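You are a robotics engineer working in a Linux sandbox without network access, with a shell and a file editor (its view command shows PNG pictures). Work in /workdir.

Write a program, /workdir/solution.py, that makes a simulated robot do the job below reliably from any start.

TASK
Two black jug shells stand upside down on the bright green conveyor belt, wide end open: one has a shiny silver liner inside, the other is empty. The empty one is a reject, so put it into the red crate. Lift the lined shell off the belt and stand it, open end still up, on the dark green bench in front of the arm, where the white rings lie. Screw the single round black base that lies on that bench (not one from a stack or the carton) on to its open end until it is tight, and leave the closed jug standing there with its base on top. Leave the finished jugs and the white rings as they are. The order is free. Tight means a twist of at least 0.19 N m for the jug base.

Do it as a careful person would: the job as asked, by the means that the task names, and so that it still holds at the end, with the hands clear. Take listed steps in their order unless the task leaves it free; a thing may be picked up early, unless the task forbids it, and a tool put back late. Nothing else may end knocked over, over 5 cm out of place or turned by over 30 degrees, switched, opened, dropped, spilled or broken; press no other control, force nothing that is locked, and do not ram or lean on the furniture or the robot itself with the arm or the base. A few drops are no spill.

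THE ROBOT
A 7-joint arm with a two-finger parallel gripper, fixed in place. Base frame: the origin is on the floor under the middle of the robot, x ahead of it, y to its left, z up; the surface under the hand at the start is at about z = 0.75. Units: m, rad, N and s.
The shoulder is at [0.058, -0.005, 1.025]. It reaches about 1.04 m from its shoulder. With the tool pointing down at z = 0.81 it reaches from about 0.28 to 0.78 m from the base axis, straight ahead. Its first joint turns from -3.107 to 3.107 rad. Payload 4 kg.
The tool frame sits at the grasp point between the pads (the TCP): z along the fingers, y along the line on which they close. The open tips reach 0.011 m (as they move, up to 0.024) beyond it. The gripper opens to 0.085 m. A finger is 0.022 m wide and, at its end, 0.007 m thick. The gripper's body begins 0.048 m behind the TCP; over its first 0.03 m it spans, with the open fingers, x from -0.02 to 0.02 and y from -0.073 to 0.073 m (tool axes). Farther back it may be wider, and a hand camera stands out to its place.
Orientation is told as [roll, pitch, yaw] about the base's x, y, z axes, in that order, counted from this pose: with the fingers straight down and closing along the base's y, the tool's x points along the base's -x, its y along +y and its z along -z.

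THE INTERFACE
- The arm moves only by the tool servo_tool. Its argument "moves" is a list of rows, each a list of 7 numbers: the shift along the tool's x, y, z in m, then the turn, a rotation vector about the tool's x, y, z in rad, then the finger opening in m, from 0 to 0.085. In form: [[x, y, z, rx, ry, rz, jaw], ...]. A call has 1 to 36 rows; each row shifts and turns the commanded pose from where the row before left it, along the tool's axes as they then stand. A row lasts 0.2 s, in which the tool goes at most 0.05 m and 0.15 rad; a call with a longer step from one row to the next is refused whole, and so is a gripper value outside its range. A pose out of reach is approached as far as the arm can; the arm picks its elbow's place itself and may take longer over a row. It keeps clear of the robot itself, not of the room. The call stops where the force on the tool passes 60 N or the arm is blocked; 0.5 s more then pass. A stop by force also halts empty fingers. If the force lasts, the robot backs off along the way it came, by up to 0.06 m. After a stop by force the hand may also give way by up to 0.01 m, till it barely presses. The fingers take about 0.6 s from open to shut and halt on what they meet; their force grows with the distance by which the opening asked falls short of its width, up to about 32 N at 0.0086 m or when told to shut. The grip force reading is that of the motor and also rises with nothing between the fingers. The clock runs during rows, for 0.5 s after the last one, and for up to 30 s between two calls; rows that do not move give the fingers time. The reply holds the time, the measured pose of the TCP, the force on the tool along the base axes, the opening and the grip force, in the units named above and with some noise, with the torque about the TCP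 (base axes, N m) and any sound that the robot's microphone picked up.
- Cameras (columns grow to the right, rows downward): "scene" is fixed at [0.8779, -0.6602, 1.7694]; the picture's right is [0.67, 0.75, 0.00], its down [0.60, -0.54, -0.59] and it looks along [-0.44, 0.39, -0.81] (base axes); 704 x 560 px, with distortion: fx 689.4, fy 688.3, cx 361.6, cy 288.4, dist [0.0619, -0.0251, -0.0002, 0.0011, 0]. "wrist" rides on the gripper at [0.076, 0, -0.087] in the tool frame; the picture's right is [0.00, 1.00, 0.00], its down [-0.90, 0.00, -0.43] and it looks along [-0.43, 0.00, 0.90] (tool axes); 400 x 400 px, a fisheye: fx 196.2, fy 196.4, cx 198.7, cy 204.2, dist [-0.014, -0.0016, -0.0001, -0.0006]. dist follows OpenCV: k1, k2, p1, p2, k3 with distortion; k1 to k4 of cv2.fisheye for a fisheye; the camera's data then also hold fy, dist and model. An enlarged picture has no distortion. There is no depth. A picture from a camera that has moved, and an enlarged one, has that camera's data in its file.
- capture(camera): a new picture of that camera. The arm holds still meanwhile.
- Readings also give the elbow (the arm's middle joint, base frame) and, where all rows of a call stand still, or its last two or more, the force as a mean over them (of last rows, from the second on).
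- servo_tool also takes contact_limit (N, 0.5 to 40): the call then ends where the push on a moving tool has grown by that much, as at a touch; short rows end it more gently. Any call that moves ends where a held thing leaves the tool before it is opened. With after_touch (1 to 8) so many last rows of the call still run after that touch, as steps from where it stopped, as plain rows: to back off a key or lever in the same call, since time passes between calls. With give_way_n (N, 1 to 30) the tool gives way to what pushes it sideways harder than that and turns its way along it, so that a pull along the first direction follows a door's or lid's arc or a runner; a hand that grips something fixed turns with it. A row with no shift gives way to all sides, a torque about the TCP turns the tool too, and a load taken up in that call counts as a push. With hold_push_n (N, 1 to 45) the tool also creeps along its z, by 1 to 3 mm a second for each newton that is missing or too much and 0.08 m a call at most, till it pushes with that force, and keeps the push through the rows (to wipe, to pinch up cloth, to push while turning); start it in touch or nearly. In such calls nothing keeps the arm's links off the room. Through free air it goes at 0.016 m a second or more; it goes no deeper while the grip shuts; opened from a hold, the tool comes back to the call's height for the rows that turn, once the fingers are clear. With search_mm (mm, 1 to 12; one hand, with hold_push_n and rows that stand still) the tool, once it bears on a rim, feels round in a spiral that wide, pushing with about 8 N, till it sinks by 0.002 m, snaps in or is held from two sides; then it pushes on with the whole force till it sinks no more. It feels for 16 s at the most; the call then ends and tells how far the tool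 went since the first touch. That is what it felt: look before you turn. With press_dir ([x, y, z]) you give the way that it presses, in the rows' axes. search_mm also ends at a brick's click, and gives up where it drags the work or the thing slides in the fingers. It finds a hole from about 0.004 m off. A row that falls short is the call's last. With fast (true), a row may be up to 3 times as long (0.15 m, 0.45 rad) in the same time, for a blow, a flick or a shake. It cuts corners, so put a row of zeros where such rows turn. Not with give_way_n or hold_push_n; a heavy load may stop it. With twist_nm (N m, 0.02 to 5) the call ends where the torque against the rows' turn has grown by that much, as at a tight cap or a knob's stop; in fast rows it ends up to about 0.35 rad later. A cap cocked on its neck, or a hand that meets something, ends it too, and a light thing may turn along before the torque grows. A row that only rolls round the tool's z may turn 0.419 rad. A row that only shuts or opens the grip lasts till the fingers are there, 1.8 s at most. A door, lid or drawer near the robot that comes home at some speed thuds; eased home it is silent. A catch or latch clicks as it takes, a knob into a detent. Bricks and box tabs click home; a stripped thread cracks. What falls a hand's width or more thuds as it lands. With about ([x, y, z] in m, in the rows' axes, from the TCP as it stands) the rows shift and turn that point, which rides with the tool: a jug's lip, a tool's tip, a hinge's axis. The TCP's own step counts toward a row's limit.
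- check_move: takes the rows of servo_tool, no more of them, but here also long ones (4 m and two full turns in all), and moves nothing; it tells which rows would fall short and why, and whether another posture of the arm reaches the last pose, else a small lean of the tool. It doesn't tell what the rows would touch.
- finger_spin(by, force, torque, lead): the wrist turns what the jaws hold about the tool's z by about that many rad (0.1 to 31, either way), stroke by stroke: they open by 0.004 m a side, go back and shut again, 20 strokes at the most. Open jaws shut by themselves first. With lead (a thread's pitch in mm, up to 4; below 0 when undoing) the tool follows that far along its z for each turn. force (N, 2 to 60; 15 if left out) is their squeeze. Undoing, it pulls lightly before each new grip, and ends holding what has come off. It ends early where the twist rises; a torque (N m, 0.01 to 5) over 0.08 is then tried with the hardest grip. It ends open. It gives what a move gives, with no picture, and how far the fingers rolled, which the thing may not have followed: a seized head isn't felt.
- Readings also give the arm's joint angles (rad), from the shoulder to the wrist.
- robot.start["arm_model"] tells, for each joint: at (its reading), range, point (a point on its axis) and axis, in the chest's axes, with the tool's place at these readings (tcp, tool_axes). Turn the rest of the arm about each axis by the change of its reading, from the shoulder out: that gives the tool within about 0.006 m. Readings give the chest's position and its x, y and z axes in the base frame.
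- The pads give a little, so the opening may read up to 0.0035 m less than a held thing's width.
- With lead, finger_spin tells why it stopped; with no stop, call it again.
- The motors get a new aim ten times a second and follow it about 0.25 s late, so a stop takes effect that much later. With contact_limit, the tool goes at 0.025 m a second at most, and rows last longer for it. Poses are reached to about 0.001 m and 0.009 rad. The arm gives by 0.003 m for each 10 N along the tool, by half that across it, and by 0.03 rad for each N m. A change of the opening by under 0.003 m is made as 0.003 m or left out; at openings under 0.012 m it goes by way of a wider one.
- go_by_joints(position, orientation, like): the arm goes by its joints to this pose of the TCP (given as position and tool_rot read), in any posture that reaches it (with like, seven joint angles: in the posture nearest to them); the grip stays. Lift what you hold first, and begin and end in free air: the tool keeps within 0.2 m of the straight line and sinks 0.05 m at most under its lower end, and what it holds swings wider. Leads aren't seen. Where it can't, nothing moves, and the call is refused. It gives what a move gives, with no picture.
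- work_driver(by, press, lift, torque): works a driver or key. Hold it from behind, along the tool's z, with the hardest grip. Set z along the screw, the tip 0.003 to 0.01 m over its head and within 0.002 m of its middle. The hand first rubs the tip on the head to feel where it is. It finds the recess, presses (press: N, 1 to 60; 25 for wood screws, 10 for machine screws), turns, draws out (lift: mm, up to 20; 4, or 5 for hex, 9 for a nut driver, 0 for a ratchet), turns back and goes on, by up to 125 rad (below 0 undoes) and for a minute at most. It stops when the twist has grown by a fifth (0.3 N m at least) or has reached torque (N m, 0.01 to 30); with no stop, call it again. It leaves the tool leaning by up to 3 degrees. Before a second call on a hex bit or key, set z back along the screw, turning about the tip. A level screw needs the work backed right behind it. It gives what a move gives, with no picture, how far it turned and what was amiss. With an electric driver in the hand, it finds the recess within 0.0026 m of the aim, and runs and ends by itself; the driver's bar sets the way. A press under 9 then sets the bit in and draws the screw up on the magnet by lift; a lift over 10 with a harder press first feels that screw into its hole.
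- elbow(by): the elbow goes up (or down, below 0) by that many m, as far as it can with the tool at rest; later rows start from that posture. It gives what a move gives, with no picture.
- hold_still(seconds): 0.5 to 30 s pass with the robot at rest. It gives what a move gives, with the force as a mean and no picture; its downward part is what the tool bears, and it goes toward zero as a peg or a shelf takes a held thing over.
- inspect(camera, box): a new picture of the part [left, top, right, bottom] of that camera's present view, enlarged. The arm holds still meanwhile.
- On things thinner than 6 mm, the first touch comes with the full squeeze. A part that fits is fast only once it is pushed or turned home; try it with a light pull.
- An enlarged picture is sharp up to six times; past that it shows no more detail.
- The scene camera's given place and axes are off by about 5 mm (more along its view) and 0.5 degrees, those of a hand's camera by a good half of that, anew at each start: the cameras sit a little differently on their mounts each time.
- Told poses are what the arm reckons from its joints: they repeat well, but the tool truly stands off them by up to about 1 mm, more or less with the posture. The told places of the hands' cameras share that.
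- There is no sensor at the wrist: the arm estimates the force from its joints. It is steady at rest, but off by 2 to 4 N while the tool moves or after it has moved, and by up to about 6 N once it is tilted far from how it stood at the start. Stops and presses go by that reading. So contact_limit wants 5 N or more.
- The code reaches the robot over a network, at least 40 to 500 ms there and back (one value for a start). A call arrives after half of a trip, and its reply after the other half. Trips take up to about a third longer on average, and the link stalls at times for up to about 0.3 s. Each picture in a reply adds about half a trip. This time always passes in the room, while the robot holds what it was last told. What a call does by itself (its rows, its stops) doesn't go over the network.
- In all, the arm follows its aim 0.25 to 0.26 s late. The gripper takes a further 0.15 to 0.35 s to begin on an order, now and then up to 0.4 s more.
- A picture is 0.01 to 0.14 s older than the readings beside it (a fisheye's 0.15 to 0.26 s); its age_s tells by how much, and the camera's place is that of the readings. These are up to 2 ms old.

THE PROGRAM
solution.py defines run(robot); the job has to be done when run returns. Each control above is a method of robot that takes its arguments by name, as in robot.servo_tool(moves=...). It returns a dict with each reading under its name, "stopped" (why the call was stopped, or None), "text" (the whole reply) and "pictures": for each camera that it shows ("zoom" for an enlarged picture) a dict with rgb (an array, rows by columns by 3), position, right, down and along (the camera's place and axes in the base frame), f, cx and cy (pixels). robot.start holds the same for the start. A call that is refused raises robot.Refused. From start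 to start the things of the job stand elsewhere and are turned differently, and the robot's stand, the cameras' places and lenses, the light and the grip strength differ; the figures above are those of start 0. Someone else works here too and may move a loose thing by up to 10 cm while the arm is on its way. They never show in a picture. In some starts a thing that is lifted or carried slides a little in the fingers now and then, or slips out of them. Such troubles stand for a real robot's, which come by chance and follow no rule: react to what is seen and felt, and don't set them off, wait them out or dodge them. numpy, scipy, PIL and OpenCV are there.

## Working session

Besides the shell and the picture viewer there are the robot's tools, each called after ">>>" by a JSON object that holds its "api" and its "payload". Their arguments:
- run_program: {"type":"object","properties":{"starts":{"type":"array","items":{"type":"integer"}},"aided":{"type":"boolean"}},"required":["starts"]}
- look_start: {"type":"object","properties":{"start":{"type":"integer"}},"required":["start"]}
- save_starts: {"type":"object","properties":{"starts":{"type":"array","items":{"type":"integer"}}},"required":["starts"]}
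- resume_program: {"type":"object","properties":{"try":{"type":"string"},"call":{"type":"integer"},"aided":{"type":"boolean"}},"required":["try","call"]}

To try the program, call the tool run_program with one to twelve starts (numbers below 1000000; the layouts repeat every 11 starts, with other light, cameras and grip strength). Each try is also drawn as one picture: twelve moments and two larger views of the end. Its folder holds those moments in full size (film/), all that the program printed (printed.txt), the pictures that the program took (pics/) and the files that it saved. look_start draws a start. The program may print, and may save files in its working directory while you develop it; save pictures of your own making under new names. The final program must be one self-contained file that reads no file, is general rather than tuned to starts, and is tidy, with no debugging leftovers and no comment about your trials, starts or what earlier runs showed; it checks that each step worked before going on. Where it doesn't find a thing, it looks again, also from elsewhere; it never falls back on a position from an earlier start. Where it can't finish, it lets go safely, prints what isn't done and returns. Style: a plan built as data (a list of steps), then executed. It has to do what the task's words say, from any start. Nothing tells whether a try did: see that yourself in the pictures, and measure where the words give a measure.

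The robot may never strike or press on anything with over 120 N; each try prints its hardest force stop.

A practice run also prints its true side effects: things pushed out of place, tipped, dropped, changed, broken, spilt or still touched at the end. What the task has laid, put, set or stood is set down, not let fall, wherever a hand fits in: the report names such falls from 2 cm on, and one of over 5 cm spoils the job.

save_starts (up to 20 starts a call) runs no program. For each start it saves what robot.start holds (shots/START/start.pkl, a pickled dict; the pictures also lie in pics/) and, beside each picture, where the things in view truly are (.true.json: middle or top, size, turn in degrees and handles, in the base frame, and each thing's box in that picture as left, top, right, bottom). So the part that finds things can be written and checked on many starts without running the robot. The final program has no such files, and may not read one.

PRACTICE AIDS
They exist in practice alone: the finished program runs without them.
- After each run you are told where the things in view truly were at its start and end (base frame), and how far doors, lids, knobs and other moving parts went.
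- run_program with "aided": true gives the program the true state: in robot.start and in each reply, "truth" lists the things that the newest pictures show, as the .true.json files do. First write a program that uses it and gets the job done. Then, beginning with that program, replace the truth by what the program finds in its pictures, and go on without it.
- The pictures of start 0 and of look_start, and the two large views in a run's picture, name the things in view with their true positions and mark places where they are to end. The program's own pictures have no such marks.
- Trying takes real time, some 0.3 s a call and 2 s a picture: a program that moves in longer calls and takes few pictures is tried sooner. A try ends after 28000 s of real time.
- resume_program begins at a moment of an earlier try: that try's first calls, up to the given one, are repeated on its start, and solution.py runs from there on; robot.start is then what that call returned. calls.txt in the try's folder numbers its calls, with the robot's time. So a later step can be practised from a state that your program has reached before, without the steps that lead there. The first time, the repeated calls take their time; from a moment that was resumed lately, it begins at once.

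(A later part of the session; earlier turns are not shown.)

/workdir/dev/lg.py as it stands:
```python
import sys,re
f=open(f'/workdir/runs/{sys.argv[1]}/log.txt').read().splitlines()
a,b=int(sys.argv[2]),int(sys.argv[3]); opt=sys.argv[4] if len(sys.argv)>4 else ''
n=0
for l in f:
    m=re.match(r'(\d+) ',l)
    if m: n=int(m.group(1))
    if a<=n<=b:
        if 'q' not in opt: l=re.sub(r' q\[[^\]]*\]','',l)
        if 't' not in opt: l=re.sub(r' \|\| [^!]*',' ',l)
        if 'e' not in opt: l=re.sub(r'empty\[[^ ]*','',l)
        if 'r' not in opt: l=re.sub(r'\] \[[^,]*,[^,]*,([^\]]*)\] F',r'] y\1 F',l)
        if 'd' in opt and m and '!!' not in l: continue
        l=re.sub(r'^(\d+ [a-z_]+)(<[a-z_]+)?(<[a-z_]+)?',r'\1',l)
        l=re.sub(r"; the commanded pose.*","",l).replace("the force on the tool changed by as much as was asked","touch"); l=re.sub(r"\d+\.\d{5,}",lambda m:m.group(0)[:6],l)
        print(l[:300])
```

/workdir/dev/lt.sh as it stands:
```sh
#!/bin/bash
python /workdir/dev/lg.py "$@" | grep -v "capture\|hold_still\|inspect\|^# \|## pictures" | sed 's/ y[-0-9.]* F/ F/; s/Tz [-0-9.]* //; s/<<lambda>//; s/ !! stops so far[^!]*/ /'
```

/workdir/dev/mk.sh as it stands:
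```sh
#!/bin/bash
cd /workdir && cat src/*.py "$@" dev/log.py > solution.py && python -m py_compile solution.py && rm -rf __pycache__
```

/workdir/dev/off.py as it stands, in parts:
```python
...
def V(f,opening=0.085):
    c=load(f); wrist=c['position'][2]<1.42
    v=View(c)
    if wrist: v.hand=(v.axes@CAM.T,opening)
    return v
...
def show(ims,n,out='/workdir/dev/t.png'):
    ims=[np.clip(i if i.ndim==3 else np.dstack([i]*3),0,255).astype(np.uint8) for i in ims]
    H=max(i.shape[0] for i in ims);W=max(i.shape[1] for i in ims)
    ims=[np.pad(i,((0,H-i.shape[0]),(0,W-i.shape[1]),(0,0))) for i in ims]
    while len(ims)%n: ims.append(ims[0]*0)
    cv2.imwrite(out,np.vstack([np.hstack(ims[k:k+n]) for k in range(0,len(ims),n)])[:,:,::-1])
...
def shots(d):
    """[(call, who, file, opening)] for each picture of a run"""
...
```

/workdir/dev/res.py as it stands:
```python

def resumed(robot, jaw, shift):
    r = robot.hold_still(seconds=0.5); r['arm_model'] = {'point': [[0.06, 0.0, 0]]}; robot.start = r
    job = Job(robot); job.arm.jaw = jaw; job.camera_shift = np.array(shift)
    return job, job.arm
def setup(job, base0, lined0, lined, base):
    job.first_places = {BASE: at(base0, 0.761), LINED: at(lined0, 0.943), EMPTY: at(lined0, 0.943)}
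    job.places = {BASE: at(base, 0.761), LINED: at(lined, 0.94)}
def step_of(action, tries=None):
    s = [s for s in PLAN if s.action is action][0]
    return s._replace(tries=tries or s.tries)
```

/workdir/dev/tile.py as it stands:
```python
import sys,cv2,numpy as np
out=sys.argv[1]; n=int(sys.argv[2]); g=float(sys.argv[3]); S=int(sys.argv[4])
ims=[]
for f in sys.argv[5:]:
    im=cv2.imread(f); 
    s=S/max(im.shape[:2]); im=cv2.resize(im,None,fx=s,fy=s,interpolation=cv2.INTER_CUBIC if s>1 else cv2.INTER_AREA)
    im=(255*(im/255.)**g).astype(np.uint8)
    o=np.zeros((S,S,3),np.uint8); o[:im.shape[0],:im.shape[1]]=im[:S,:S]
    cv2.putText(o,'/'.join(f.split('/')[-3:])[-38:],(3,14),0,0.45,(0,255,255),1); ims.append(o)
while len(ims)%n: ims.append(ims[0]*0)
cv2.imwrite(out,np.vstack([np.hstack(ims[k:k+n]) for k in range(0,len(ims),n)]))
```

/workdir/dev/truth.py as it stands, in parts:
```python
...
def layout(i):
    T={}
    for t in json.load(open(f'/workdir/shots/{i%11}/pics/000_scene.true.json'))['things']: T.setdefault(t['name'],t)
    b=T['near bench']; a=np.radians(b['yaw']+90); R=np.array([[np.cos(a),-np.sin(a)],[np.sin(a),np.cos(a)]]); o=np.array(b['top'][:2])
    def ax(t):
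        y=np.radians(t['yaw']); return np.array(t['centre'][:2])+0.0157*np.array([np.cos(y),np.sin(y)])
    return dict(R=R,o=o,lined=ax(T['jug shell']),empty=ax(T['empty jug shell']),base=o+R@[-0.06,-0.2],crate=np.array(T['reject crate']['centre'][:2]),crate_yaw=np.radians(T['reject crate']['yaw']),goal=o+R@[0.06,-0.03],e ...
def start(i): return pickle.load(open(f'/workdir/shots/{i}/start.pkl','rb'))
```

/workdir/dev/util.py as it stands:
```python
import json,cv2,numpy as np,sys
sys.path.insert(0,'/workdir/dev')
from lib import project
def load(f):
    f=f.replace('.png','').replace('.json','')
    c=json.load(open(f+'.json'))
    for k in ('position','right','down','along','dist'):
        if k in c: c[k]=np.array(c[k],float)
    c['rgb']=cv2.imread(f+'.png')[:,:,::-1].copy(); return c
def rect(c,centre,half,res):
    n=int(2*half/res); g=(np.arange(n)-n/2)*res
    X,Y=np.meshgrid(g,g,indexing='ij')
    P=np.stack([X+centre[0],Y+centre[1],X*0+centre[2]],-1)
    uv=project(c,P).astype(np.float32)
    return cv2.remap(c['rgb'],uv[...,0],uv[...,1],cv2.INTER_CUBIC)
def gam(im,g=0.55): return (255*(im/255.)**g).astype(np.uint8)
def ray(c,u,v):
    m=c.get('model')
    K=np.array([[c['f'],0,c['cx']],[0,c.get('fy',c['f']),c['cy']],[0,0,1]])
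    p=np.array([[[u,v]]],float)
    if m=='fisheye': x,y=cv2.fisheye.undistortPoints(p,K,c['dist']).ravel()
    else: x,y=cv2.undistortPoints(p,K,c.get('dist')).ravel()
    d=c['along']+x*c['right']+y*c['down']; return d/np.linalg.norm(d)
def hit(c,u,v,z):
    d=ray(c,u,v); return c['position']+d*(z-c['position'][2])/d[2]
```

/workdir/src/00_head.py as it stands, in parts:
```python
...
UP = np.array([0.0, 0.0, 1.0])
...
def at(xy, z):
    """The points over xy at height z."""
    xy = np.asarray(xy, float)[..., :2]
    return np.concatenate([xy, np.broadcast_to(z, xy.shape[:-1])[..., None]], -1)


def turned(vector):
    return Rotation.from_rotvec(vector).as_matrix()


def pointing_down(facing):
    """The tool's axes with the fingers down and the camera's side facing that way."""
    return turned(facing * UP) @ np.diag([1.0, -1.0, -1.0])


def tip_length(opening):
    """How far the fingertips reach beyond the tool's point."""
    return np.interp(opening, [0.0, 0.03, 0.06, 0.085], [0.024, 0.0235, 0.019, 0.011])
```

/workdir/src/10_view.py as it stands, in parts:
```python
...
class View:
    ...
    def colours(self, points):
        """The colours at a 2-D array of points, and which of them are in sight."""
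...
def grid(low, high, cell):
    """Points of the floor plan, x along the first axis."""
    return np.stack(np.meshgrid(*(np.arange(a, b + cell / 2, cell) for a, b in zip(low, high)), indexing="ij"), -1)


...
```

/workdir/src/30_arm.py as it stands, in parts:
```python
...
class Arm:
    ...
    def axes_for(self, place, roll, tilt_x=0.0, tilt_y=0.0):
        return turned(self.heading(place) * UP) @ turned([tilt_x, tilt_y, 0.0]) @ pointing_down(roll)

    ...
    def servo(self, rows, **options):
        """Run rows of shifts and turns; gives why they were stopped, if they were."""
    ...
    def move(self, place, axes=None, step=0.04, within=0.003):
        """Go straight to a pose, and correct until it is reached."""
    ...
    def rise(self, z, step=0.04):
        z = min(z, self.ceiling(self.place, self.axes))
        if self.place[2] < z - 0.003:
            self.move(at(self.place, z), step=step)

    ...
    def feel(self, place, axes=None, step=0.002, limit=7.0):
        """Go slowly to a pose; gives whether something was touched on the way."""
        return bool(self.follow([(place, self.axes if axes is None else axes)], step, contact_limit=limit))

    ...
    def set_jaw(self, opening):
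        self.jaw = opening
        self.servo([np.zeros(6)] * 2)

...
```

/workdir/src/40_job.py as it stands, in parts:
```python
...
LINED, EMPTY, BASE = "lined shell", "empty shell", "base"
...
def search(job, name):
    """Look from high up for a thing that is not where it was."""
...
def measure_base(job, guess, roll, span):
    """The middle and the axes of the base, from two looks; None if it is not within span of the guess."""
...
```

View /workdir/dev/t.png

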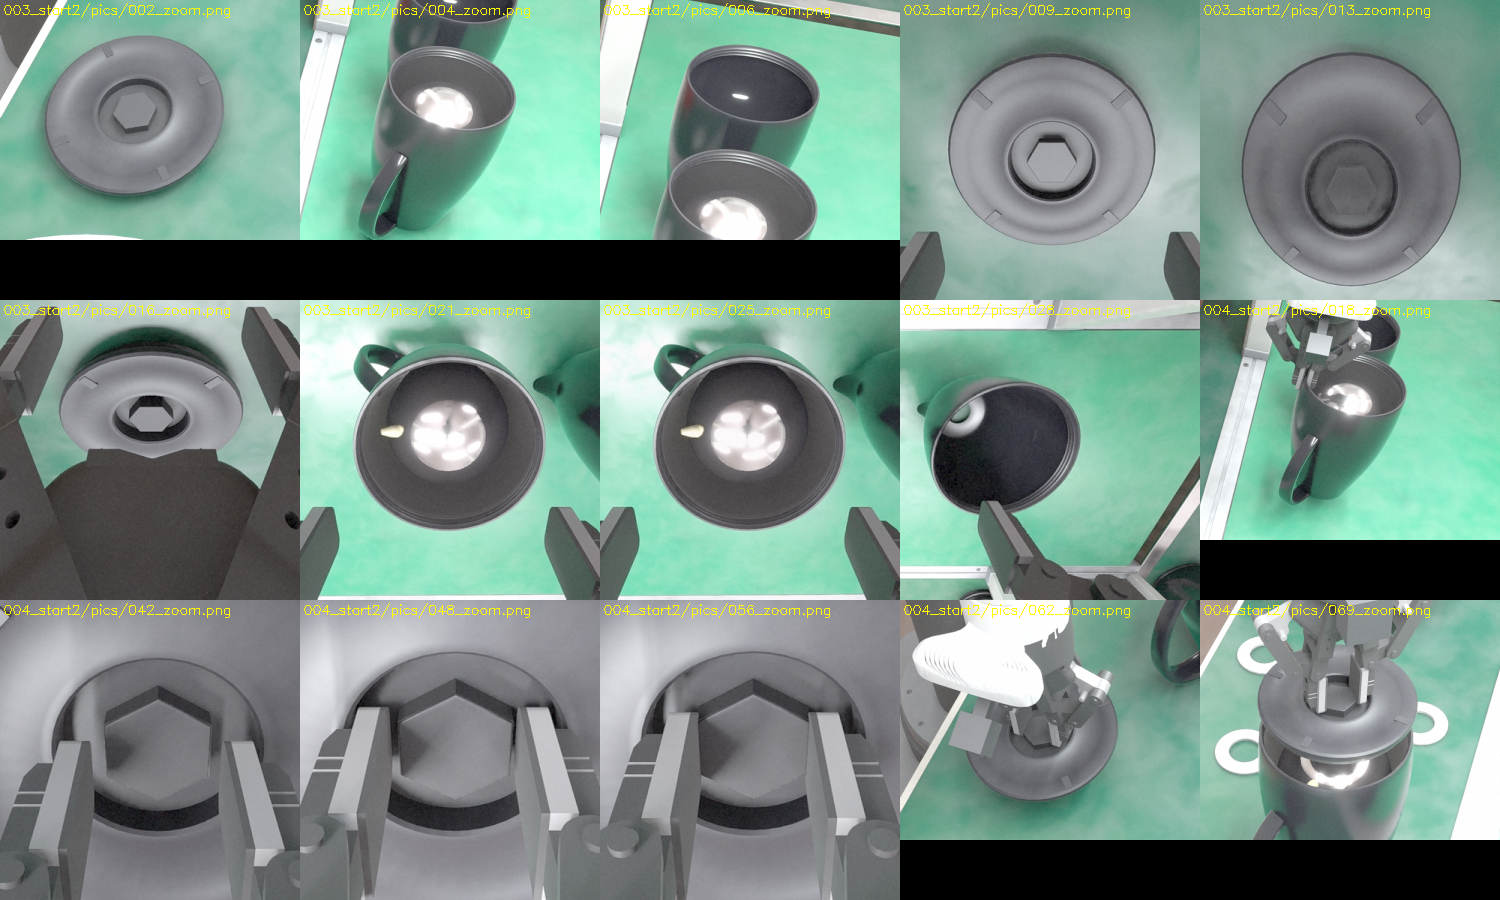

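```bash
cd /workdir && cat > dev/x.py <<'E'

def run(robot):
    job, arm = resumed(robot, 0.085, [0.0017, 0.002, 0.0007])
    setup(job, [0.2985, -0.301], [0.68, 0.048], [0.4082, -0.1024], [0.2985, -0.301])
    centre, base = measure_base(job, job.places[BASE], 1.5, 0.03)
    level = arm.axes_for(centre, 1.5)
    axes = max((base @ pointing_down((k + 0.5) * np.pi / 3) for k in range(6)), key=lambda a: a[:, 0] @ level[:, 0])
    def probe(name, jaw, x, y, zoom=False):
        p = at(centre + x * axes[:, 0] + y * axes[:, 1], 0.798)
        arm.move(at(arm.place, 0.798), axes); arm.jaw = jaw
        arm.move(p, axes, within=0.0006)
        arm.feel(at(p, 0.768), axes, step=0.001, limit=8.0); a = arm.place; fa = arm.reading['ft_force']
        arm.servo([np.zeros(6)] * 6, hold_push_n=20); b = arm.place
        DBG(name, arm.opening, (a - centre) @ axes[:, :2], float(a[2]), fa, float(b[2]), arm.reading['ft_force'])
        if zoom: robot.inspect(camera="wrist", box=[130, 180, 270, 320])
    probe("recess 30", 0.030, 0, 0, True)
    arm.set_jaw(0.0); arm.servo([np.zeros(6)] * 6, hold_push_n=40); DBG("gripped", arm.place, arm.opening, arm.reading['ft_force']); robot.inspect(camera="wrist", box=[130, 180, 270, 320]); arm.set_jaw(0.031)
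    probe("hex top", 0.004, 0, 0, True)
    probe("hex top 20", 0.020, 0, 0, True)
    for y in (0.036, 0.046, 0.056, 0.066, 0.085): probe(f"y {y}", 0.0, 0, y)
    probe("bench 30", 0.030, 0.0, 0.10)
    probe("bench 45", 0.045, 0.0, 0.11)
    probe("bench 77", 0.077, 0.09, 0.0)
    arm.rise(0.82)
E
dev/mk.sh dev/res.py dev/x.py
```

```text
(no output)
```

>>> {"api": "resume_program", "payload": {"try": "030_start124", "call": 51}}

```text
start 124: the program ran to its end; ended at 241 s after 96 calls; force stops 0; side effects: none; picture: runs/031_start124/film.png
truly, at the start (base frame, m): empty jug shell middle [0.675, 0.236, 0.848], turned -90.0 degrees; reject crate middle [0.305, 0.45, 0.82], turned 90.0 degrees; jug shell middle [0.67, 0.035, 0.848], turned 60.0 degrees; near bench top [0.358, -0.1, 0.75], turned -90.0 degrees; silicone seal ring middle [0.26, 0.131, 0.752], turned -70.0 degrees; silicone seal ring middle [0.453, 0.082, 0.752], turned -50.0 degrees; silicone seal ring middle [0.29, -0.015, 0.752], turned -90.0 degrees; jug shell's liner middle [0.678, 0.048, 0.855], turned -100.0 degrees
truly, at the end (base frame, m): empty jug shell middle [0.675, 0.236, 0.848], turned -90.0 degrees; reject crate middle [0.305, 0.45, 0.82], turned 90.0 degrees; jug shell middle [0.393, -0.095, 0.845], turned -24.0 degrees; jug base middle [0.343, -0.316, 0.758], turned -94.0 degrees; pressure screw middle [0.343, -0.316, 0.758], turned to 0.5 degrees (shut 0.0, open 900.0); jug shell's liner middle [0.408, -0.102, 0.852], turned 175.0 degrees; vacuum jug middle [0.618, -0.26, 0.855], turned -31.0 degrees; vacuum jug's liner middle [0.632, -0.268, 0.847], turned 68.0 degrees; jug base middle [0.632, -0.268, 0.761], turned -31.0 degrees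; silicone seal ring middle [0.29, -0.015, 0.752], turned -90.0 degrees; jug stopper middle [0.363, -0.525, 0.786], turned -95.0 degrees; silicone seal ring middle [0.632, -0.268, 0.925], turned 68.0 degrees; vacuum jug middle [0.623, -0.4, 0.855], turned -63.0 degrees; vacuum jug's liner middle [0.63, -0.415, 0.847], turned 105.0 degrees; jug base middle [0.63, -0.415, 0.761], turned -63.0 degrees; jug stopper middle [0.388, -0.563, 0.8], turned -95.0 degrees
truly, parts that move: pressure screw turns from 0 (shut) to 900 (open) degrees: 0 at the start, 0 to 0.5 on the way, 0.5 at the end
```

```bash
cd /workdir && d=$(ls -d runs/* | tail -1); grep "^##" $d/log.txt; python dev/tile.py dev/t.png 4 0.55 400 $d/pics/*zoom.png
```

```text
## measured [0.2986, -0.3008, 0.7617] 0.6526 0.78
## recess 30 0.0307 [0.0006, -0.0] 0.7838 [-1.8, 0.1, 1.5] 0.7836 [-2.9, 2.4, 19.3]
## gripped [0.2991, -0.3013, 0.7834] 0.0268 [-6.7, 4.0, 39.6]
## hex top 0.0268 [0.0004, 0.0006] 0.7838 [-0.9, -0.4, 0.4] 0.7837 [-3.2, 2.9, 19.2]
## hex top 20 0.0268 [0.0002, 0.0008] 0.7838 [-1.4, 0.6, 1.1] 0.7838 [-4.9, 1.9, 20.4]
## y 0.036 0.0268 [-0.0003, 0.0369] 0.7839 [-1.5, -0.3, 1.2] 0.7839 [-4.3, 1.4, 18.4]
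## y 0.046 0.0268 [0.0003, 0.0463] 0.7839 [-2.0, -1.0, -0.2] 0.7838 [-3.3, 2.2, 18.4]
## y 0.056 0.0268 [0.0006, 0.0555] 0.784 [-1.6, 0.3, 0.3] 0.7839 [-3.7, 3.2, 17.4]
## y 0.066 0.0268 [-0.0003, 0.0665] 0.7836 [-0.3, 0.0, 0.8] 0.7835 [-2.0, 2.9, 18.2]
## y 0.085 0.0268 [-0.0012, 0.0854] 0.7838 [-0.7, 0.0, 0.5] 0.7836 [-4.1, 3.2, 21.7]
## bench 30 0.0296 [-0.0003, 0.1001] 0.7912 [-0.9, 1.5, -0.8] 0.7835 [-5.6, 6.5, 20.3]
## bench 45 0.0489 [0.0007, 0.1092] 0.7828 [-3.5, 2.8, 3.1] 0.7819 [-6.6, 6.6, 20.4]
## bench 77 0.0816 [0.0904, 0.0018] 0.7793 [-0.7, -0.1, 2.1] 0.7655 [-0.7, -2.3, 11.4]
```

View /workdir/dev/t.png

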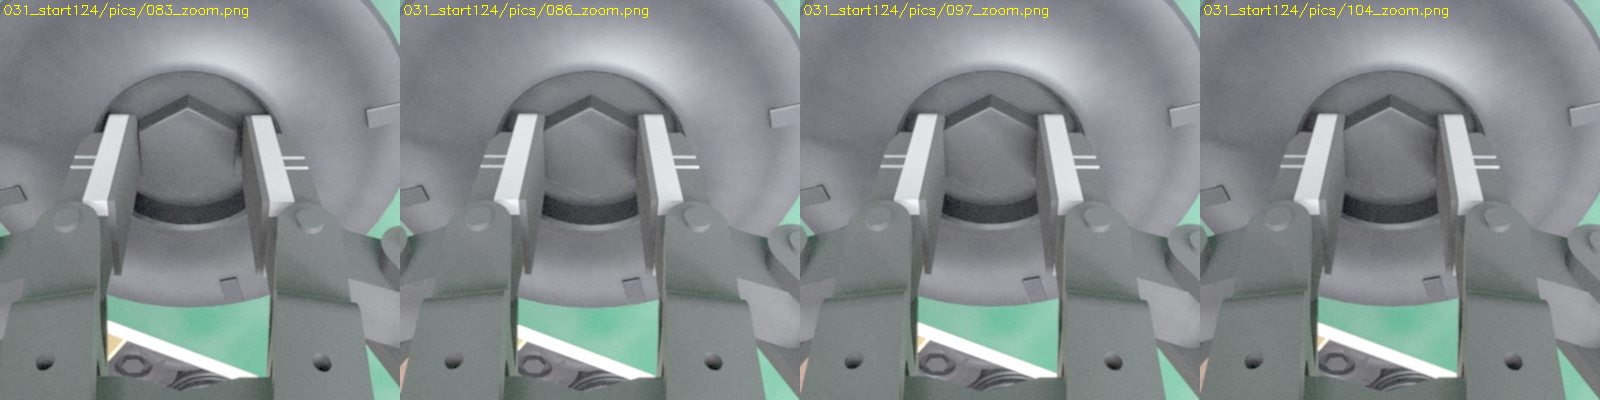

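```bash
cd /workdir && dev/lt.sh 031_start124 8 28 | cut -c1-170
```

```text
8 move [4] t110.5 [0.2984,-0.3011,0.7982] F[-1.2,-0.1,-1.1] o 0.0853 0.0
9 move [1] t112.1 [0.2984,-0.3012,0.7986] F[-1.7,0.2,0.8] o 0.0299 0.0
10 move [1] t113.0 [0.2987,-0.3002,0.7973] F[-1.8,-0.6,1.0] o 0.0299 0.1
11 move [1] t113.9 [0.2983,-0.3014,0.7987] F[-0.6,-0.1,0.1] o 0.0299 0.1
12 move [1] t114.8 [0.2984,-0.3003,0.7976] F[-1.8,-0.9,0.5] o 0.0299 0.1
13 feel [30,8.0] t119.1 [0.2991,-0.3005,0.7838] F[-1.8,0.1,1.5] o 0.0304 0.2 !! stopped in row 18: touch
14 probe [6,20] t120.9 [0.2992,-0.3008,0.7836] F[-2.9,2.4,19.3] o 0.0307 1.4
## recess 30 0.0307 [0.0006, -0.0] 0.7838 [-1.8, 0.1, 1.5] 0.7836 [-2.9, 2.4, 19.3]
16 set_jaw [2] t122.7 [0.2991,-0.3012,0.7837] F[-3.6,2.7,22.2] o 0.0268 21.0
17  [6,40] t124.6 [0.2991,-0.3013,0.7834] F[-6.7,4.0,39.6] o 0.0268 20.8
## gripped [0.2991, -0.3013, 0.7834] 0.0268 [-6.7, 4.0, 39.6]
19 set_jaw [2] t126.9 [0.2992,-0.3013,0.7833] F[-0.4,0.6,-0.1] o 0.0299 0.0
20 move [1] t128.2 [0.2992,-0.3011,0.7833] F[-0.9,1.1,4.7] o 0.0299 0.1
21 move [1] t129.0 [0.2979,-0.301,0.7951] F[-0.3,-0.9,-0.6] o 0.0299 0.0
22 move [1] t130.0 [0.3003,-0.3016,0.7984] F[-1.9,0.3,-1.8] o 0.0296 0.0
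23 move [1] t131.4 [0.2982,-0.3005,0.7976] F[-1.1,-0.5,-0.1] o 0.0268 21.8
24 move [1] t132.2 [0.2988,-0.3007,0.7983] F[-0.5,0.9,0.1] o 0.0268 21.5
25 feel [31,8.0] t136.9 [0.2992,-0.3011,0.7838] F[-0.9,-0.4,0.4] o 0.0268 21.7 !! stopped in row 20: touch
26 probe [6,20] t138.8 [0.2992,-0.3011,0.7837] F[-3.2,2.9,19.2] o 0.0268 21.4
## hex top 0.0268 [0.0004, 0.0006] 0.7838 [-0.9, -0.4, 0.4] 0.7837 [-3.2, 2.9, 19.2]
28 move [1] t139.9 [0.299,-0.3004,0.7895] F[-0.5,-1.2,-0.7] o 0.0268 21.5
```

```bash
cd /workdir && cat > dev/x.py <<'E'

def run(robot):
    job, arm = resumed(robot, 0.085, [0.0017, 0.002, 0.0007])
    setup(job, [0.2985, -0.301], [0.68, 0.048], [0.4082, -0.1024], [0.2985, -0.301])
    centre, base = measure_base(job, job.places[BASE], 1.5, 0.03)
    level = arm.axes_for(centre, 1.5)
    axes = max((base @ pointing_down((k + 0.5) * np.pi / 3) for k in range(6)), key=lambda a: a[:, 0] @ level[:, 0])
    def probe(name, jaw, x, y, lean=0.0, zoom=False):
        A = axes @ turned([0, -lean, 0]); corner = A @ [0.011 * (lean > 0), 0, tip_length(jaw)]
        p = at(centre + x * axes[:, 0] + y * axes[:, 1], 0.772) - corner
        arm.move(at(arm.place, 0.80), step=0.01); arm.jaw = jaw
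        arm.move(at(p, 0.80), A); arm.move(p, A, within=0.0007)
        arm.feel(p - 0.028 * UP, A, step=0.002, limit=8.0)
        z = (arm.place + corner)[2]
        DBG(name, arm.opening, (arm.place + corner - centre) @ axes[:, :2], float(z), arm.reading['ft_force'])
        if zoom: robot.inspect(camera="wrist", box=[130, 180, 270, 320])
    probe("bench 85", 0.085, -0.09, 0.0)
    probe("bench 28", 0.0285, -0.09, 0.0)
    probe("bench lean", 0.0285, -0.09, 0.0, 0.5)
    probe("lean", 0.0285, 0, 0, 0.5, True)
    probe("recess 28", 0.0285, 0, 0, 0, True)
    for pad in (-0.0138, -0.016, -0.018, 0.0035, 0.021, 0.023, 0.025, 0.027, 0.030, 0.036, 0.046, 0.054, 0.060, 0.066):
        probe(f"pad {pad}", 0.085, 0, pad + 0.0426)
    arm.rise(0.82)
E
dev/mk.sh dev/res.py dev/x.py
```

```text
(no output)
```

>>> {"api": "resume_program", "payload": {"try": "030_start124", "call": 51}}

```text
start 124: the program ran to its end; ended at 239 s after 111 calls; force stops 0; side effects: none; picture: runs/032_start124/film.png
truly, at the start (base frame, m): empty jug shell middle [0.675, 0.236, 0.848], turned -90.0 degrees; reject crate middle [0.305, 0.45, 0.82], turned 90.0 degrees; jug shell middle [0.67, 0.035, 0.848], turned 60.0 degrees; near bench top [0.358, -0.1, 0.75], turned -90.0 degrees; silicone seal ring middle [0.26, 0.131, 0.752], turned -70.0 degrees; silicone seal ring middle [0.453, 0.082, 0.752], turned -50.0 degrees; silicone seal ring middle [0.29, -0.015, 0.752], turned -90.0 degrees; jug shell's liner middle [0.678, 0.048, 0.855], turned -100.0 degrees
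truly, at the end (base frame, m): empty jug shell middle [0.675, 0.236, 0.848], turned -90.0 degrees; reject crate middle [0.305, 0.45, 0.82], turned 90.0 degrees; jug shell middle [0.393, -0.095, 0.845], turned -24.0 degrees; jug base middle [0.298, -0.3, 0.758], turned -90.0 degrees; pressure screw middle [0.298, -0.3, 0.758], turned to 0.0 degrees (shut 0.0, open 900.0); jug stopper middle [0.365, -0.529, 0.786], turned -97.0 degrees; jug stopper middle [0.389, -0.569, 0.8], turned -97.0 degrees; jug stopper middle [0.297, -0.571, 0.786], turned -7.0 degrees; jug stopper middle [0.435, -0.568, 0.786], turned -67.0 degrees; plastic basin middle [0.391, -0.65, 0.804], turned -97.0 degrees; vacuum jug middle [0.623, -0.4, 0.855], turned -63.0 degrees; vacuum jug's liner middle [0.63, -0.415, 0.847], turned 105.0 degrees; jug base middle [0.63, -0.415, 0.761], turned -63.0 degrees; label sheet middle [0.368, -0.687, 0.841], its own corners [[0.241, -0.538, 0.876], [0.216, -0.83, 0.879], [0.509, -0.837, 0.877], [0.518, -0.54, 0.832]], 100% lying open; silicone seal ring middle [0.63, -0.415, 0.925], turned 105.0 degrees; jug shell's liner middle [0.408, -0.102, 0.852], turned 175.0 degrees
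truly, parts that move: pressure screw turns from 0 (shut) to 900 (open) degrees: 0 at the start, 0 to 0 on the way, 0 at the end
```

```bash
cd /workdir && d=$(ls -d runs/* | tail -1); grep "^##" $d/log.txt; python dev/tile.py dev/t.png 4 0.55 500 $d/pics/*zoom.png
```

```text
## measured [0.2985, -0.3008, 0.7616] 0.5851 0.7768
## bench 85 0.0853 [-0.0899, 0.0004] 0.7502 [-0.4, 0.1, 0.6]
## bench 28 0.0281 [-0.0902, -0.0001] 0.7503 [-1.4, 1.2, -0.4]
## bench lean 0.0283 [-0.0894, 0.0008] 0.7503 [-1.9, -0.1, -0.2]
## lean 0.0281 [-0.0002, -0.0005] 0.7574 [-1.5, 0.3, 1.1]
## recess 28 0.0281 [-0.0001, 0.0007] 0.7604 [-1.7, 0.0, 0.6]
## pad -0.0138 0.0853 [-0.0001, 0.0292] 0.7595 [-1.9, 1.4, 3.3]
## pad -0.016 0.0853 [0.0001, 0.0269] 0.7598 [-2.1, -1.8, 1.4]
## pad -0.018 0.0853 [-0.0007, 0.024] 0.7656 [-0.8, -1.6, 0.0]
## pad 0.0035 0.0853 [0.0002, 0.0462] 0.7648 [-0.3, 0.7, 2.0]
## pad 0.021 0.0853 [-0.0004, 0.063] 0.7594 [-1.0, 0.0, 2.0]
## pad 0.023 0.0853 [0.0007, 0.0652] 0.765 [-1.7, 0.2, 0.8]
## pad 0.025 0.0853 [0.0003, 0.0675] 0.7659 [-1.6, -0.1, 2.0]
## pad 0.027 0.0853 [0.0001, 0.0702] 0.7659 [-1.1, -0.4, 1.5]
## pad 0.03 0.0853 [-0.0004, 0.0731] 0.7658 [-0.4, 0.7, 0.6]
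## pad 0.036 0.0853 [-0.0004, 0.078] 0.7655 [-1.1, -0.1, 1.8]
## pad 0.046 0.0853 [-0.0004, 0.0884] 0.7656 [-1.6, -1.3, 1.0]
## pad 0.054 0.0853 [0.0002, 0.0956] 0.7665 [-2.0, -1.1, 1.4]
## pad 0.06 0.0853 [0.0, 0.1025] 0.7659 [-1.2, -0.5, 1.7]
## pad 0.066 0.0853 [-0.0002, 0.1093] 0.7656 [-1.5, -0.1, 0.6]
```

View /workdir/dev/t.png

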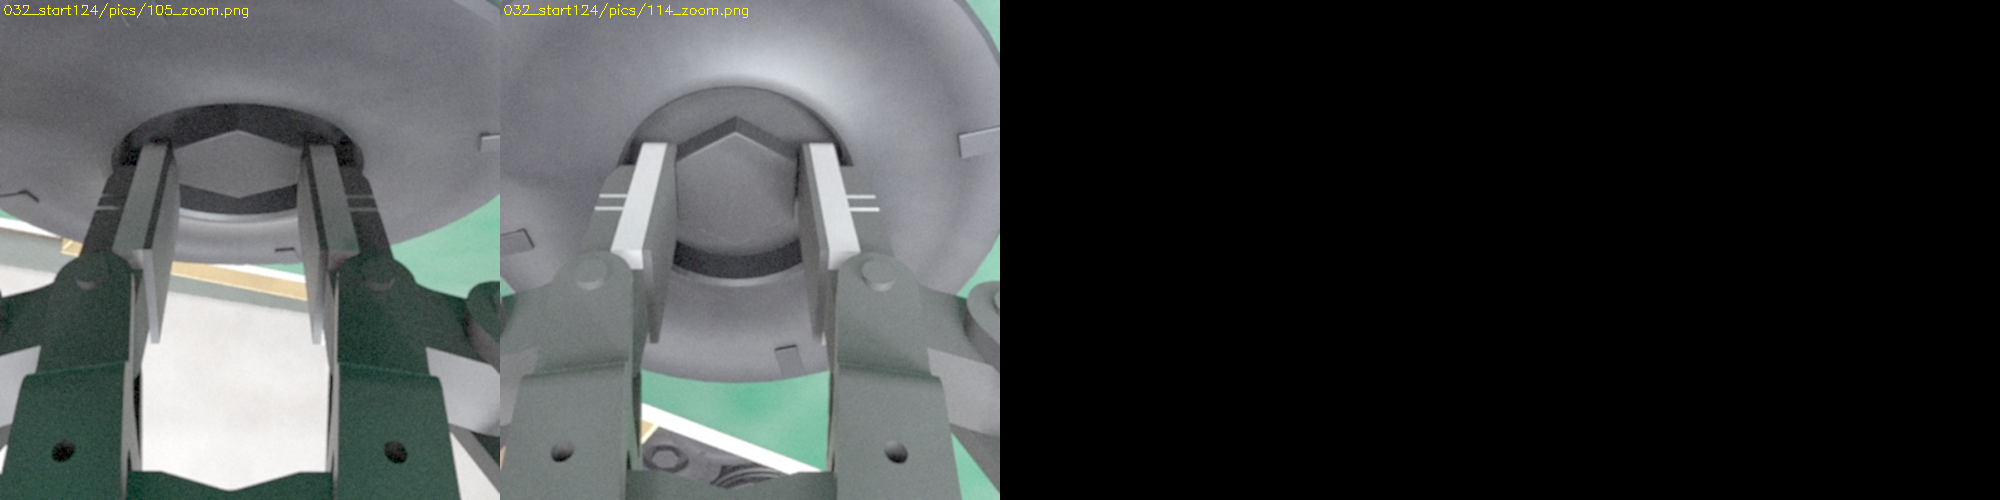

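```bash
cd /workdir && python - <<'E'
import glob,re,ast
for d in sorted(glob.glob('/workdir/runs/0[123]*_start*')):
    try: L=open(d+'/log.txt').read().splitlines()
    except: continue
    out=[];big=False
    for l in L:
        m=re.match(r'## (in hand|set down|held) (\[[^]]*\])',l)
        if m:
            v=[round(x*1000) for x in ast.literal_eval(m.group(2))]
            if m.group(1)=='held': 
                v[2]-=22
                if abs(v[2])<3: continue
            out.append(m.group(1)[0]+str(v).replace(' ',''))
            big|= abs(v[2])>=5
        if l.startswith('# ') and ('left' in l or 'slip' in l): out.append('DROP'); big=True
    if big: print(d[14:],' '.join(out))
E
```

```text
012_start6 DROP
015_start0 DROP
015_start3 DROP
015_start6 DROP
016_start0 i[-3,0,0] s[0,0,0] DROP DROP DROP i[-4,-5,7] s[0,0,3]
016_start6 i[-2,-1,1] s[-1,0,0] DROP i[-4,-2,1] DROP
018_start0 i[-3,0,0] DROP i[-3,1,1] s[0,0,2] i[-4,0,0] s[1,0,0]
018_start6 i[-2,0,0] s[1,0,3] DROP DROP i[-4,-1,2] s[0,0,1]
018_start8 i[-2,0,-2] DROP i[1,0,-32] s[0,0,19] DROP DROP i[-2,2,0] s[0,-1,7]
018_start9 i[0,-1,-1] s[1,-1,11] i[-2,-2,-1] s[0,-1,2]
020_start100 i[-2,0,0] s[1,0,-2] i[-1,-1,-1] s[0,0,42]
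020_start6 i[-3,0,1] s[0,0,7] i[-4,-1,2] s[0,0,1]
020_start8 i[-2,0,2] s[0,0,-3] DROP DROP DROP i[-4,2,1] s[0,0,33]
021_start103 i[-1,0,2] s[0,0,-2] DROP i[-4,-1,2] s[1,0,4]
021_start107 i[2,0,-24] i[2,-1,-30] i[0,-1,1] s[1,0,4] DROP i[0,0,0] s[0,0,7]
021_start108 i[-2,0,2] s[1,0,-3] DROP i[-2,-1,-10] s[-1,-1,28]
021_start109 i[-1,-2,-1] s[0,0,2] h[-1,-1,3] DROP i[-2,-2,2] s[0,-1,-2]
021_start110 i[-1,0,0] s[0,1,-2] i[-3,0,1] s[0,0,14]
023_start107 DROP
026_start114 i[-1,-4,2] s[0,0,-1] DROP DROP DROP DROP i[-3,-1,1] s[1,0,7]
026_start115 i[-10,2,-5] s[1,0,17] DROP DROP DROP i[-4,1,1] s[0,0,29]
026_start120 i[0,-1,1] s[0,0,27] DROP i[0,2,-13] i[-1,0,0] s[-1,-1,0] i[0,-2,0] s[0,0,7]
026_start121 i[-1,0,-1] s[0,0,7] DROP DROP DROP i[-3,1,2] s[0,0,2]
026_start124 i[0,0,0] s[0,0,-2] DROP DROP DROP DROP h[0,1,4] DROP i[0,-3,1] s[0,0,10]
030_start101 i[-1,-1,0] s[0,0,0] DROP DROP i[-2,-1,1] s[0,0,8]
030_start107 i[-1,-1,2] s[1,1,28] i[-1,1,0] s[0,0,4]
030_start114 i[-2,-3,2] s[0,1,-1] DROP i[-2,-2,1] s[0,0,7]
030_start115 i[-3,0,1] s[0,0,-2] DROP DROP DROP i[-6,1,2] s[-1,0,10]
030_start121 i[-1,0,1] s[1,-1,5] i[-3,1,2] s[0,0,2]
```

```bash
cd /workdir && python - <<'E'
import glob,re,ast
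for d in sorted(glob.glob('/workdir/runs/0[12]*_start*')):
    try: L=open(d+'/log.txt').read().splitlines()
    except: continue
    out=[];prev=0
    for l in L:
        m=re.search(r'^(\d+) .* t([0-9.]+) \[[^,]*,[^,]*,([0-9.]+)\].* o ([-0-9.]+) ([-0-9.]+)',l)
        if m:
            o=float(m.group(4))
            if 0.025<prev<0.035 and pf>10 and o<0.02: out.append(f"@{m.group(1)} z{float(m.group(3)):.2f}{' thud' if 'thud' in l else ''}")
            prev,pf=o,float(m.group(5))
    if out: print(d[14:],'; '.join(out))
E
```

```text
016_start0 @40 z0.81; @53 z0.92; @67 z1.00 thud
016_start6 @40 z0.81
018_start6 @39 z0.81; @53 z0.99
018_start8 @55 z0.81; @71 z0.81
020_start8 @49 z0.92; @72 z0.81; @95 z0.81
021_start103 @48 z0.81
021_start107 @91 z0.99 thud
021_start108 @49 z0.98
021_start109 @51 z0.97
023_start107 @16 z0.83
025_start107 @17 z0.82
026_start114 @69 z0.81; @99 z1.00; @128 z1.00 thud; @157 z0.95
026_start115 @61 z1.00 thud; @87 z0.81
026_start120 @64 z1.00
026_start121 @58 z0.81; @87 z0.81; @120 z0.99
026_start124 @65 z0.98; @91 z0.98; @136 z1.01 thud; @199 z0.81; @233 z0.99 thud
```

```bash
cd /workdir && cat dev/truth.py | head -30; python - <<'E'
import json,glob,numpy as np,pickle
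from collections import defaultdict
D=defaultdict(dict)
for s in range(80):
    T=[]
    for f in sorted(glob.glob(f'shots/{s}/pics/*.true.json')):
        t=json.load(open(f)); T+=t if isinstance(t,list) else t.get('things',t)
    for t in T: D[s%11].setdefault(t['name'],t)
    D[s%11].setdefault('hubs',[]).append(pickle.load(open(f'shots/{s}/start.pkl','rb'))['arm_model']['point'][0][:2])
print(sorted({n for d in D.values() for n in d}))
for k,d in D.items():
    b=d.get('near bench')
    if not b: print(k,'no bench'); continue
    a=np.radians(b['yaw']+90); R=np.array([[np.cos(a),-np.sin(a)],[np.sin(a),np.cos(a)]]); o=np.array(b['top'][:2])
    print(k,b['yaw'],b.get('size'),'hub',((np.array(d['hubs'][0])-o)@R).round(2),[(n,((np.array(t.get('centre',t.get('top'))[:2])-o)@R).round(3).tolist(),t.get('size'),t['yaw']-b['yaw'],t.get('foot_top_z')) for n,t in d.items() if 'carton' in n or 'stool' in n])
E
```

```text
import json,numpy as np,pickle
def layout(i):
    T={}
    for t in json.load(open(f'/workdir/shots/{i%11}/pics/000_scene.true.json'))['things']: T.setdefault(t['name'],t)
    b=T['near bench']; a=np.radians(b['yaw']+90); R=np.array([[np.cos(a),-np.sin(a)],[np.sin(a),np.cos(a)]]); o=np.array(b['top'][:2])
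    def ax(t):
        y=np.radians(t['yaw']); return np.array(t['centre'][:2])+0.0157*np.array([np.cos(y),np.sin(y)])
    return dict(R=R,o=o,lined=ax(T['jug shell']),empty=ax(T['empty jug shell']),base=o+R@[-0.06,-0.2],crate=np.array(T['reject crate']['centre'][:2]),crate_yaw=np.radians(T['reject crate']['yaw']),goal=o+R@[0.06,-0.03],empty_yaw=T['empty jug shell']['yaw'])
def start(i): return pickle.load(open(f'/workdir/shots/{i}/start.pkl','rb'))
['empty jug shell', 'hubs', 'jug base', 'jug shell', "jug shell's liner", 'near bench', 'pressure screw', 'reject crate', 'silicone seal ring', 'vacuum jug', "vacuum jug's liner"]
0 -135.0 [0.6, 0.3] hub [-0.37  0.14] []
1 -90.0 [0.6, 0.3] hub [-0.3  0.1] []
2 -90.0 [0.6, 0.3] hub [-0.35  0.2 ] []
3 -90.0 [0.6, 0.3] hub [-0.3  0.1] []
4 -90.0 [0.6, 0.3] hub [-0.35  0.2 ] []
5 -135.0 [0.6, 0.3] hub [-0.37  0.14] []
6 -135.0 [0.6, 0.3] hub [-0.37  0.14] []
7 -135.0 [0.6, 0.3] hub [-0.37  0.14] []
8 -135.0 [0.6, 0.3] hub [-0.37  0.19] []
9 -90.0 [0.6, 0.3] hub [-0.35  0.2 ] []
10 -90.0 [0.6, 0.3] hub [-0.35  0.2 ] []
```

```bash
cd /workdir && python - <<'E'
exec(open('/workdir/dev/off.py').read())
ims=[]
for s in range(113,124):
    S=shots(f'026_start{s}'); ims.append(cv2.resize(gam(cv2.imread(S[0][2])[:,:,::-1],0.8),(400,400)))
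ims.append(cv2.resize(cv2.imread('/workdir/shots/1/pics/000_scene.png')[:,:,::-1],(400,320)))
show(ims,4)
E
```

```text
(no output)
```

View /workdir/dev/t.png

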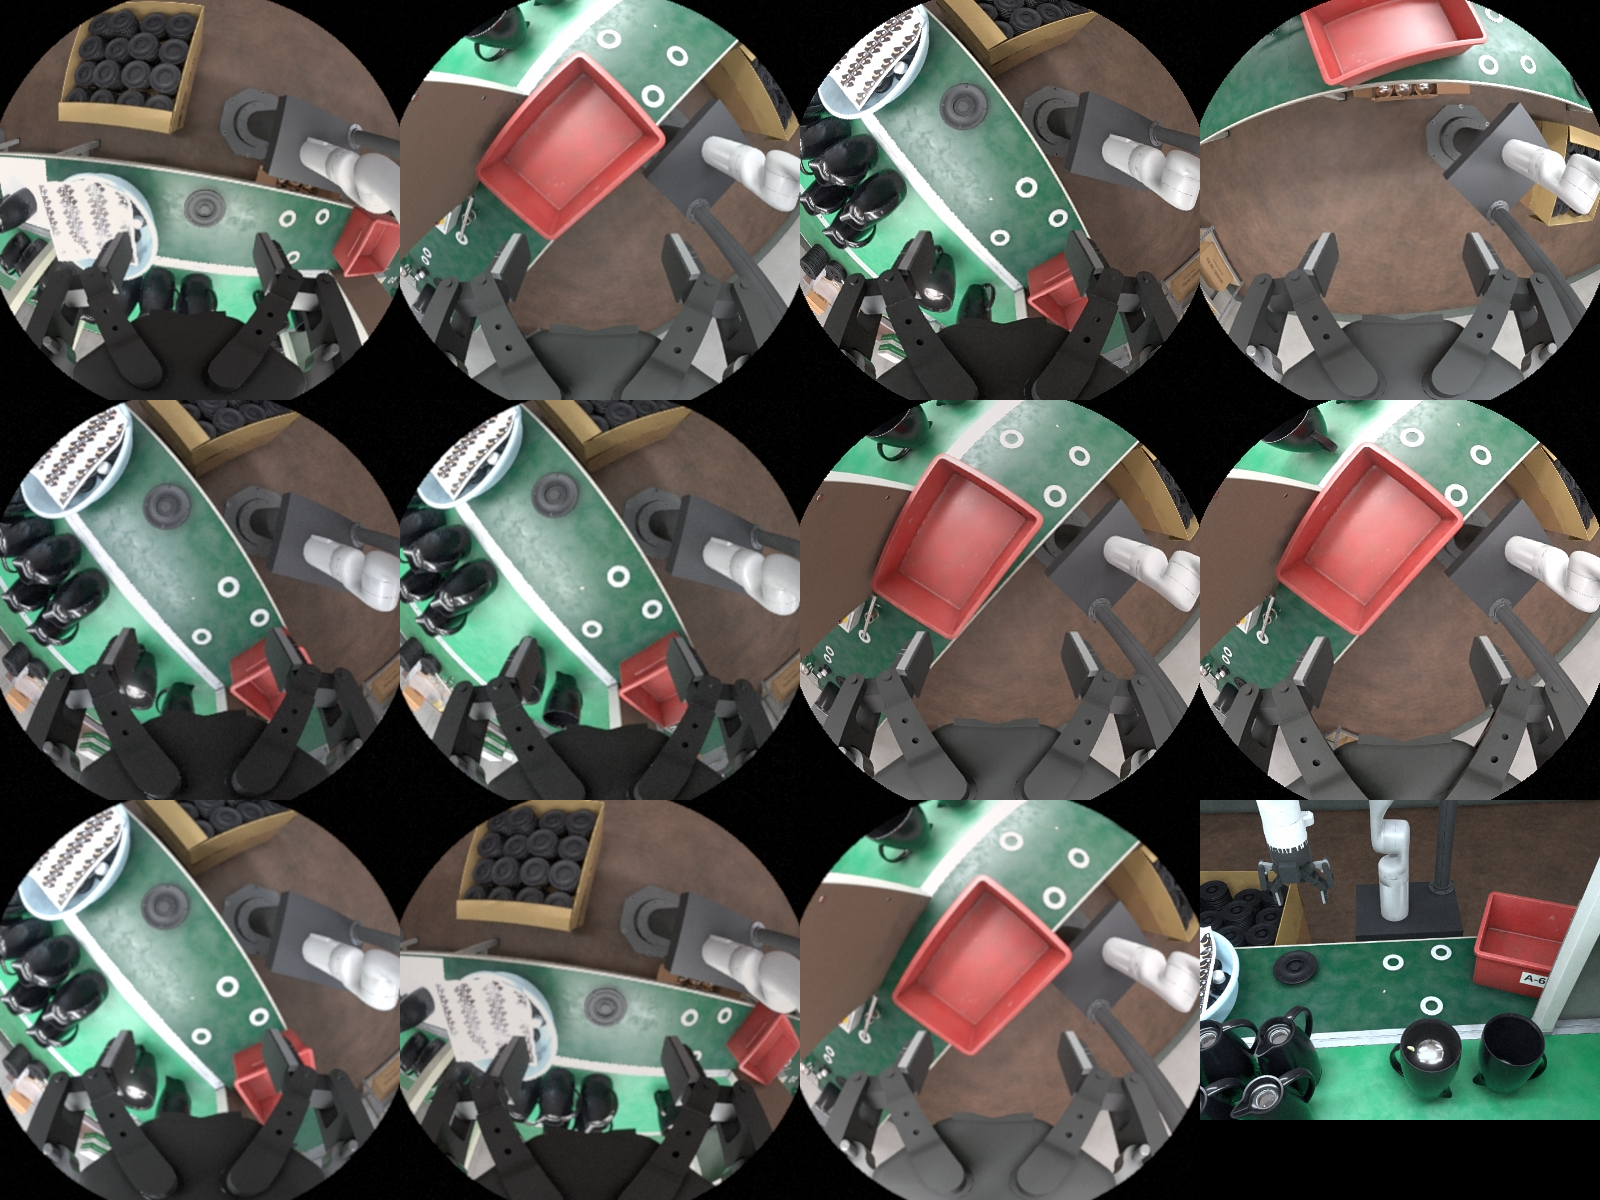

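```bash
cd /workdir && python - <<'E'
exec(open('/workdir/dev/off.py').read())
ims=[]
for s in (113,115,118,123):
    S=shots(f'026_start{s}'); L=layout(s)
    f=[x for x in S if 'wrist' in x[2]][:4]
    vs=[V(x[2]) for x in f]; vs.sort(key=lambda v:v.eye[1])
    g=grid((-0.65,-0.5),(0.2,0.35),0.002); P=L['o']+g@L['R'].T
    rgb,seen=vs[0].colours(at(P,0.75)); im=gam(rgb.astype(np.uint8),0.8).astype(np.uint8).copy()
    for x in np.arange(-0.6,0.2,0.1): im[int((x+0.65)/0.002),::4]=(255,255,0)
    for y in np.arange(-0.4,0.35,0.1): im[::4,int((y+0.5)/0.002)]=(255,255,0)
    im[int(0.5/0.002),::8]=(255,0,0); im[:,250][::2]=(0,0,255)
    ims.append(im)
show(ims,4)
# carton's near top corner by triangulation: two wrist views in start 113
S=shots('026_start113'); print([(x[0],x[2][-14:]) for x in S[:5]])
m=start(1)['arm_model']; print({k:np.round(v,3).tolist() for k,v in m.items()})
E
```

```text
[(5, '/006_wrist.png'), (8, '/010_wrist.png'), (11, '/013_wrist.png'), (14, '/017_wrist.png'), (15, '/018_scene.png')]Traceback (most recent call last):
  File "<stdin>", line 16, in <module>
    return _wrapfunc(a, 'round', decimals=decimals, out=out)
    return _wrapit(obj, method, *args, **kwds)
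    result = getattr(arr, method)(*args, **kwds)
numpy._core._exceptions._UFuncOutputCastingError: Cannot cast ufunc 'multiply' output from dtype('float64') to dtype('bool') with casting rule 'same_kind'
```

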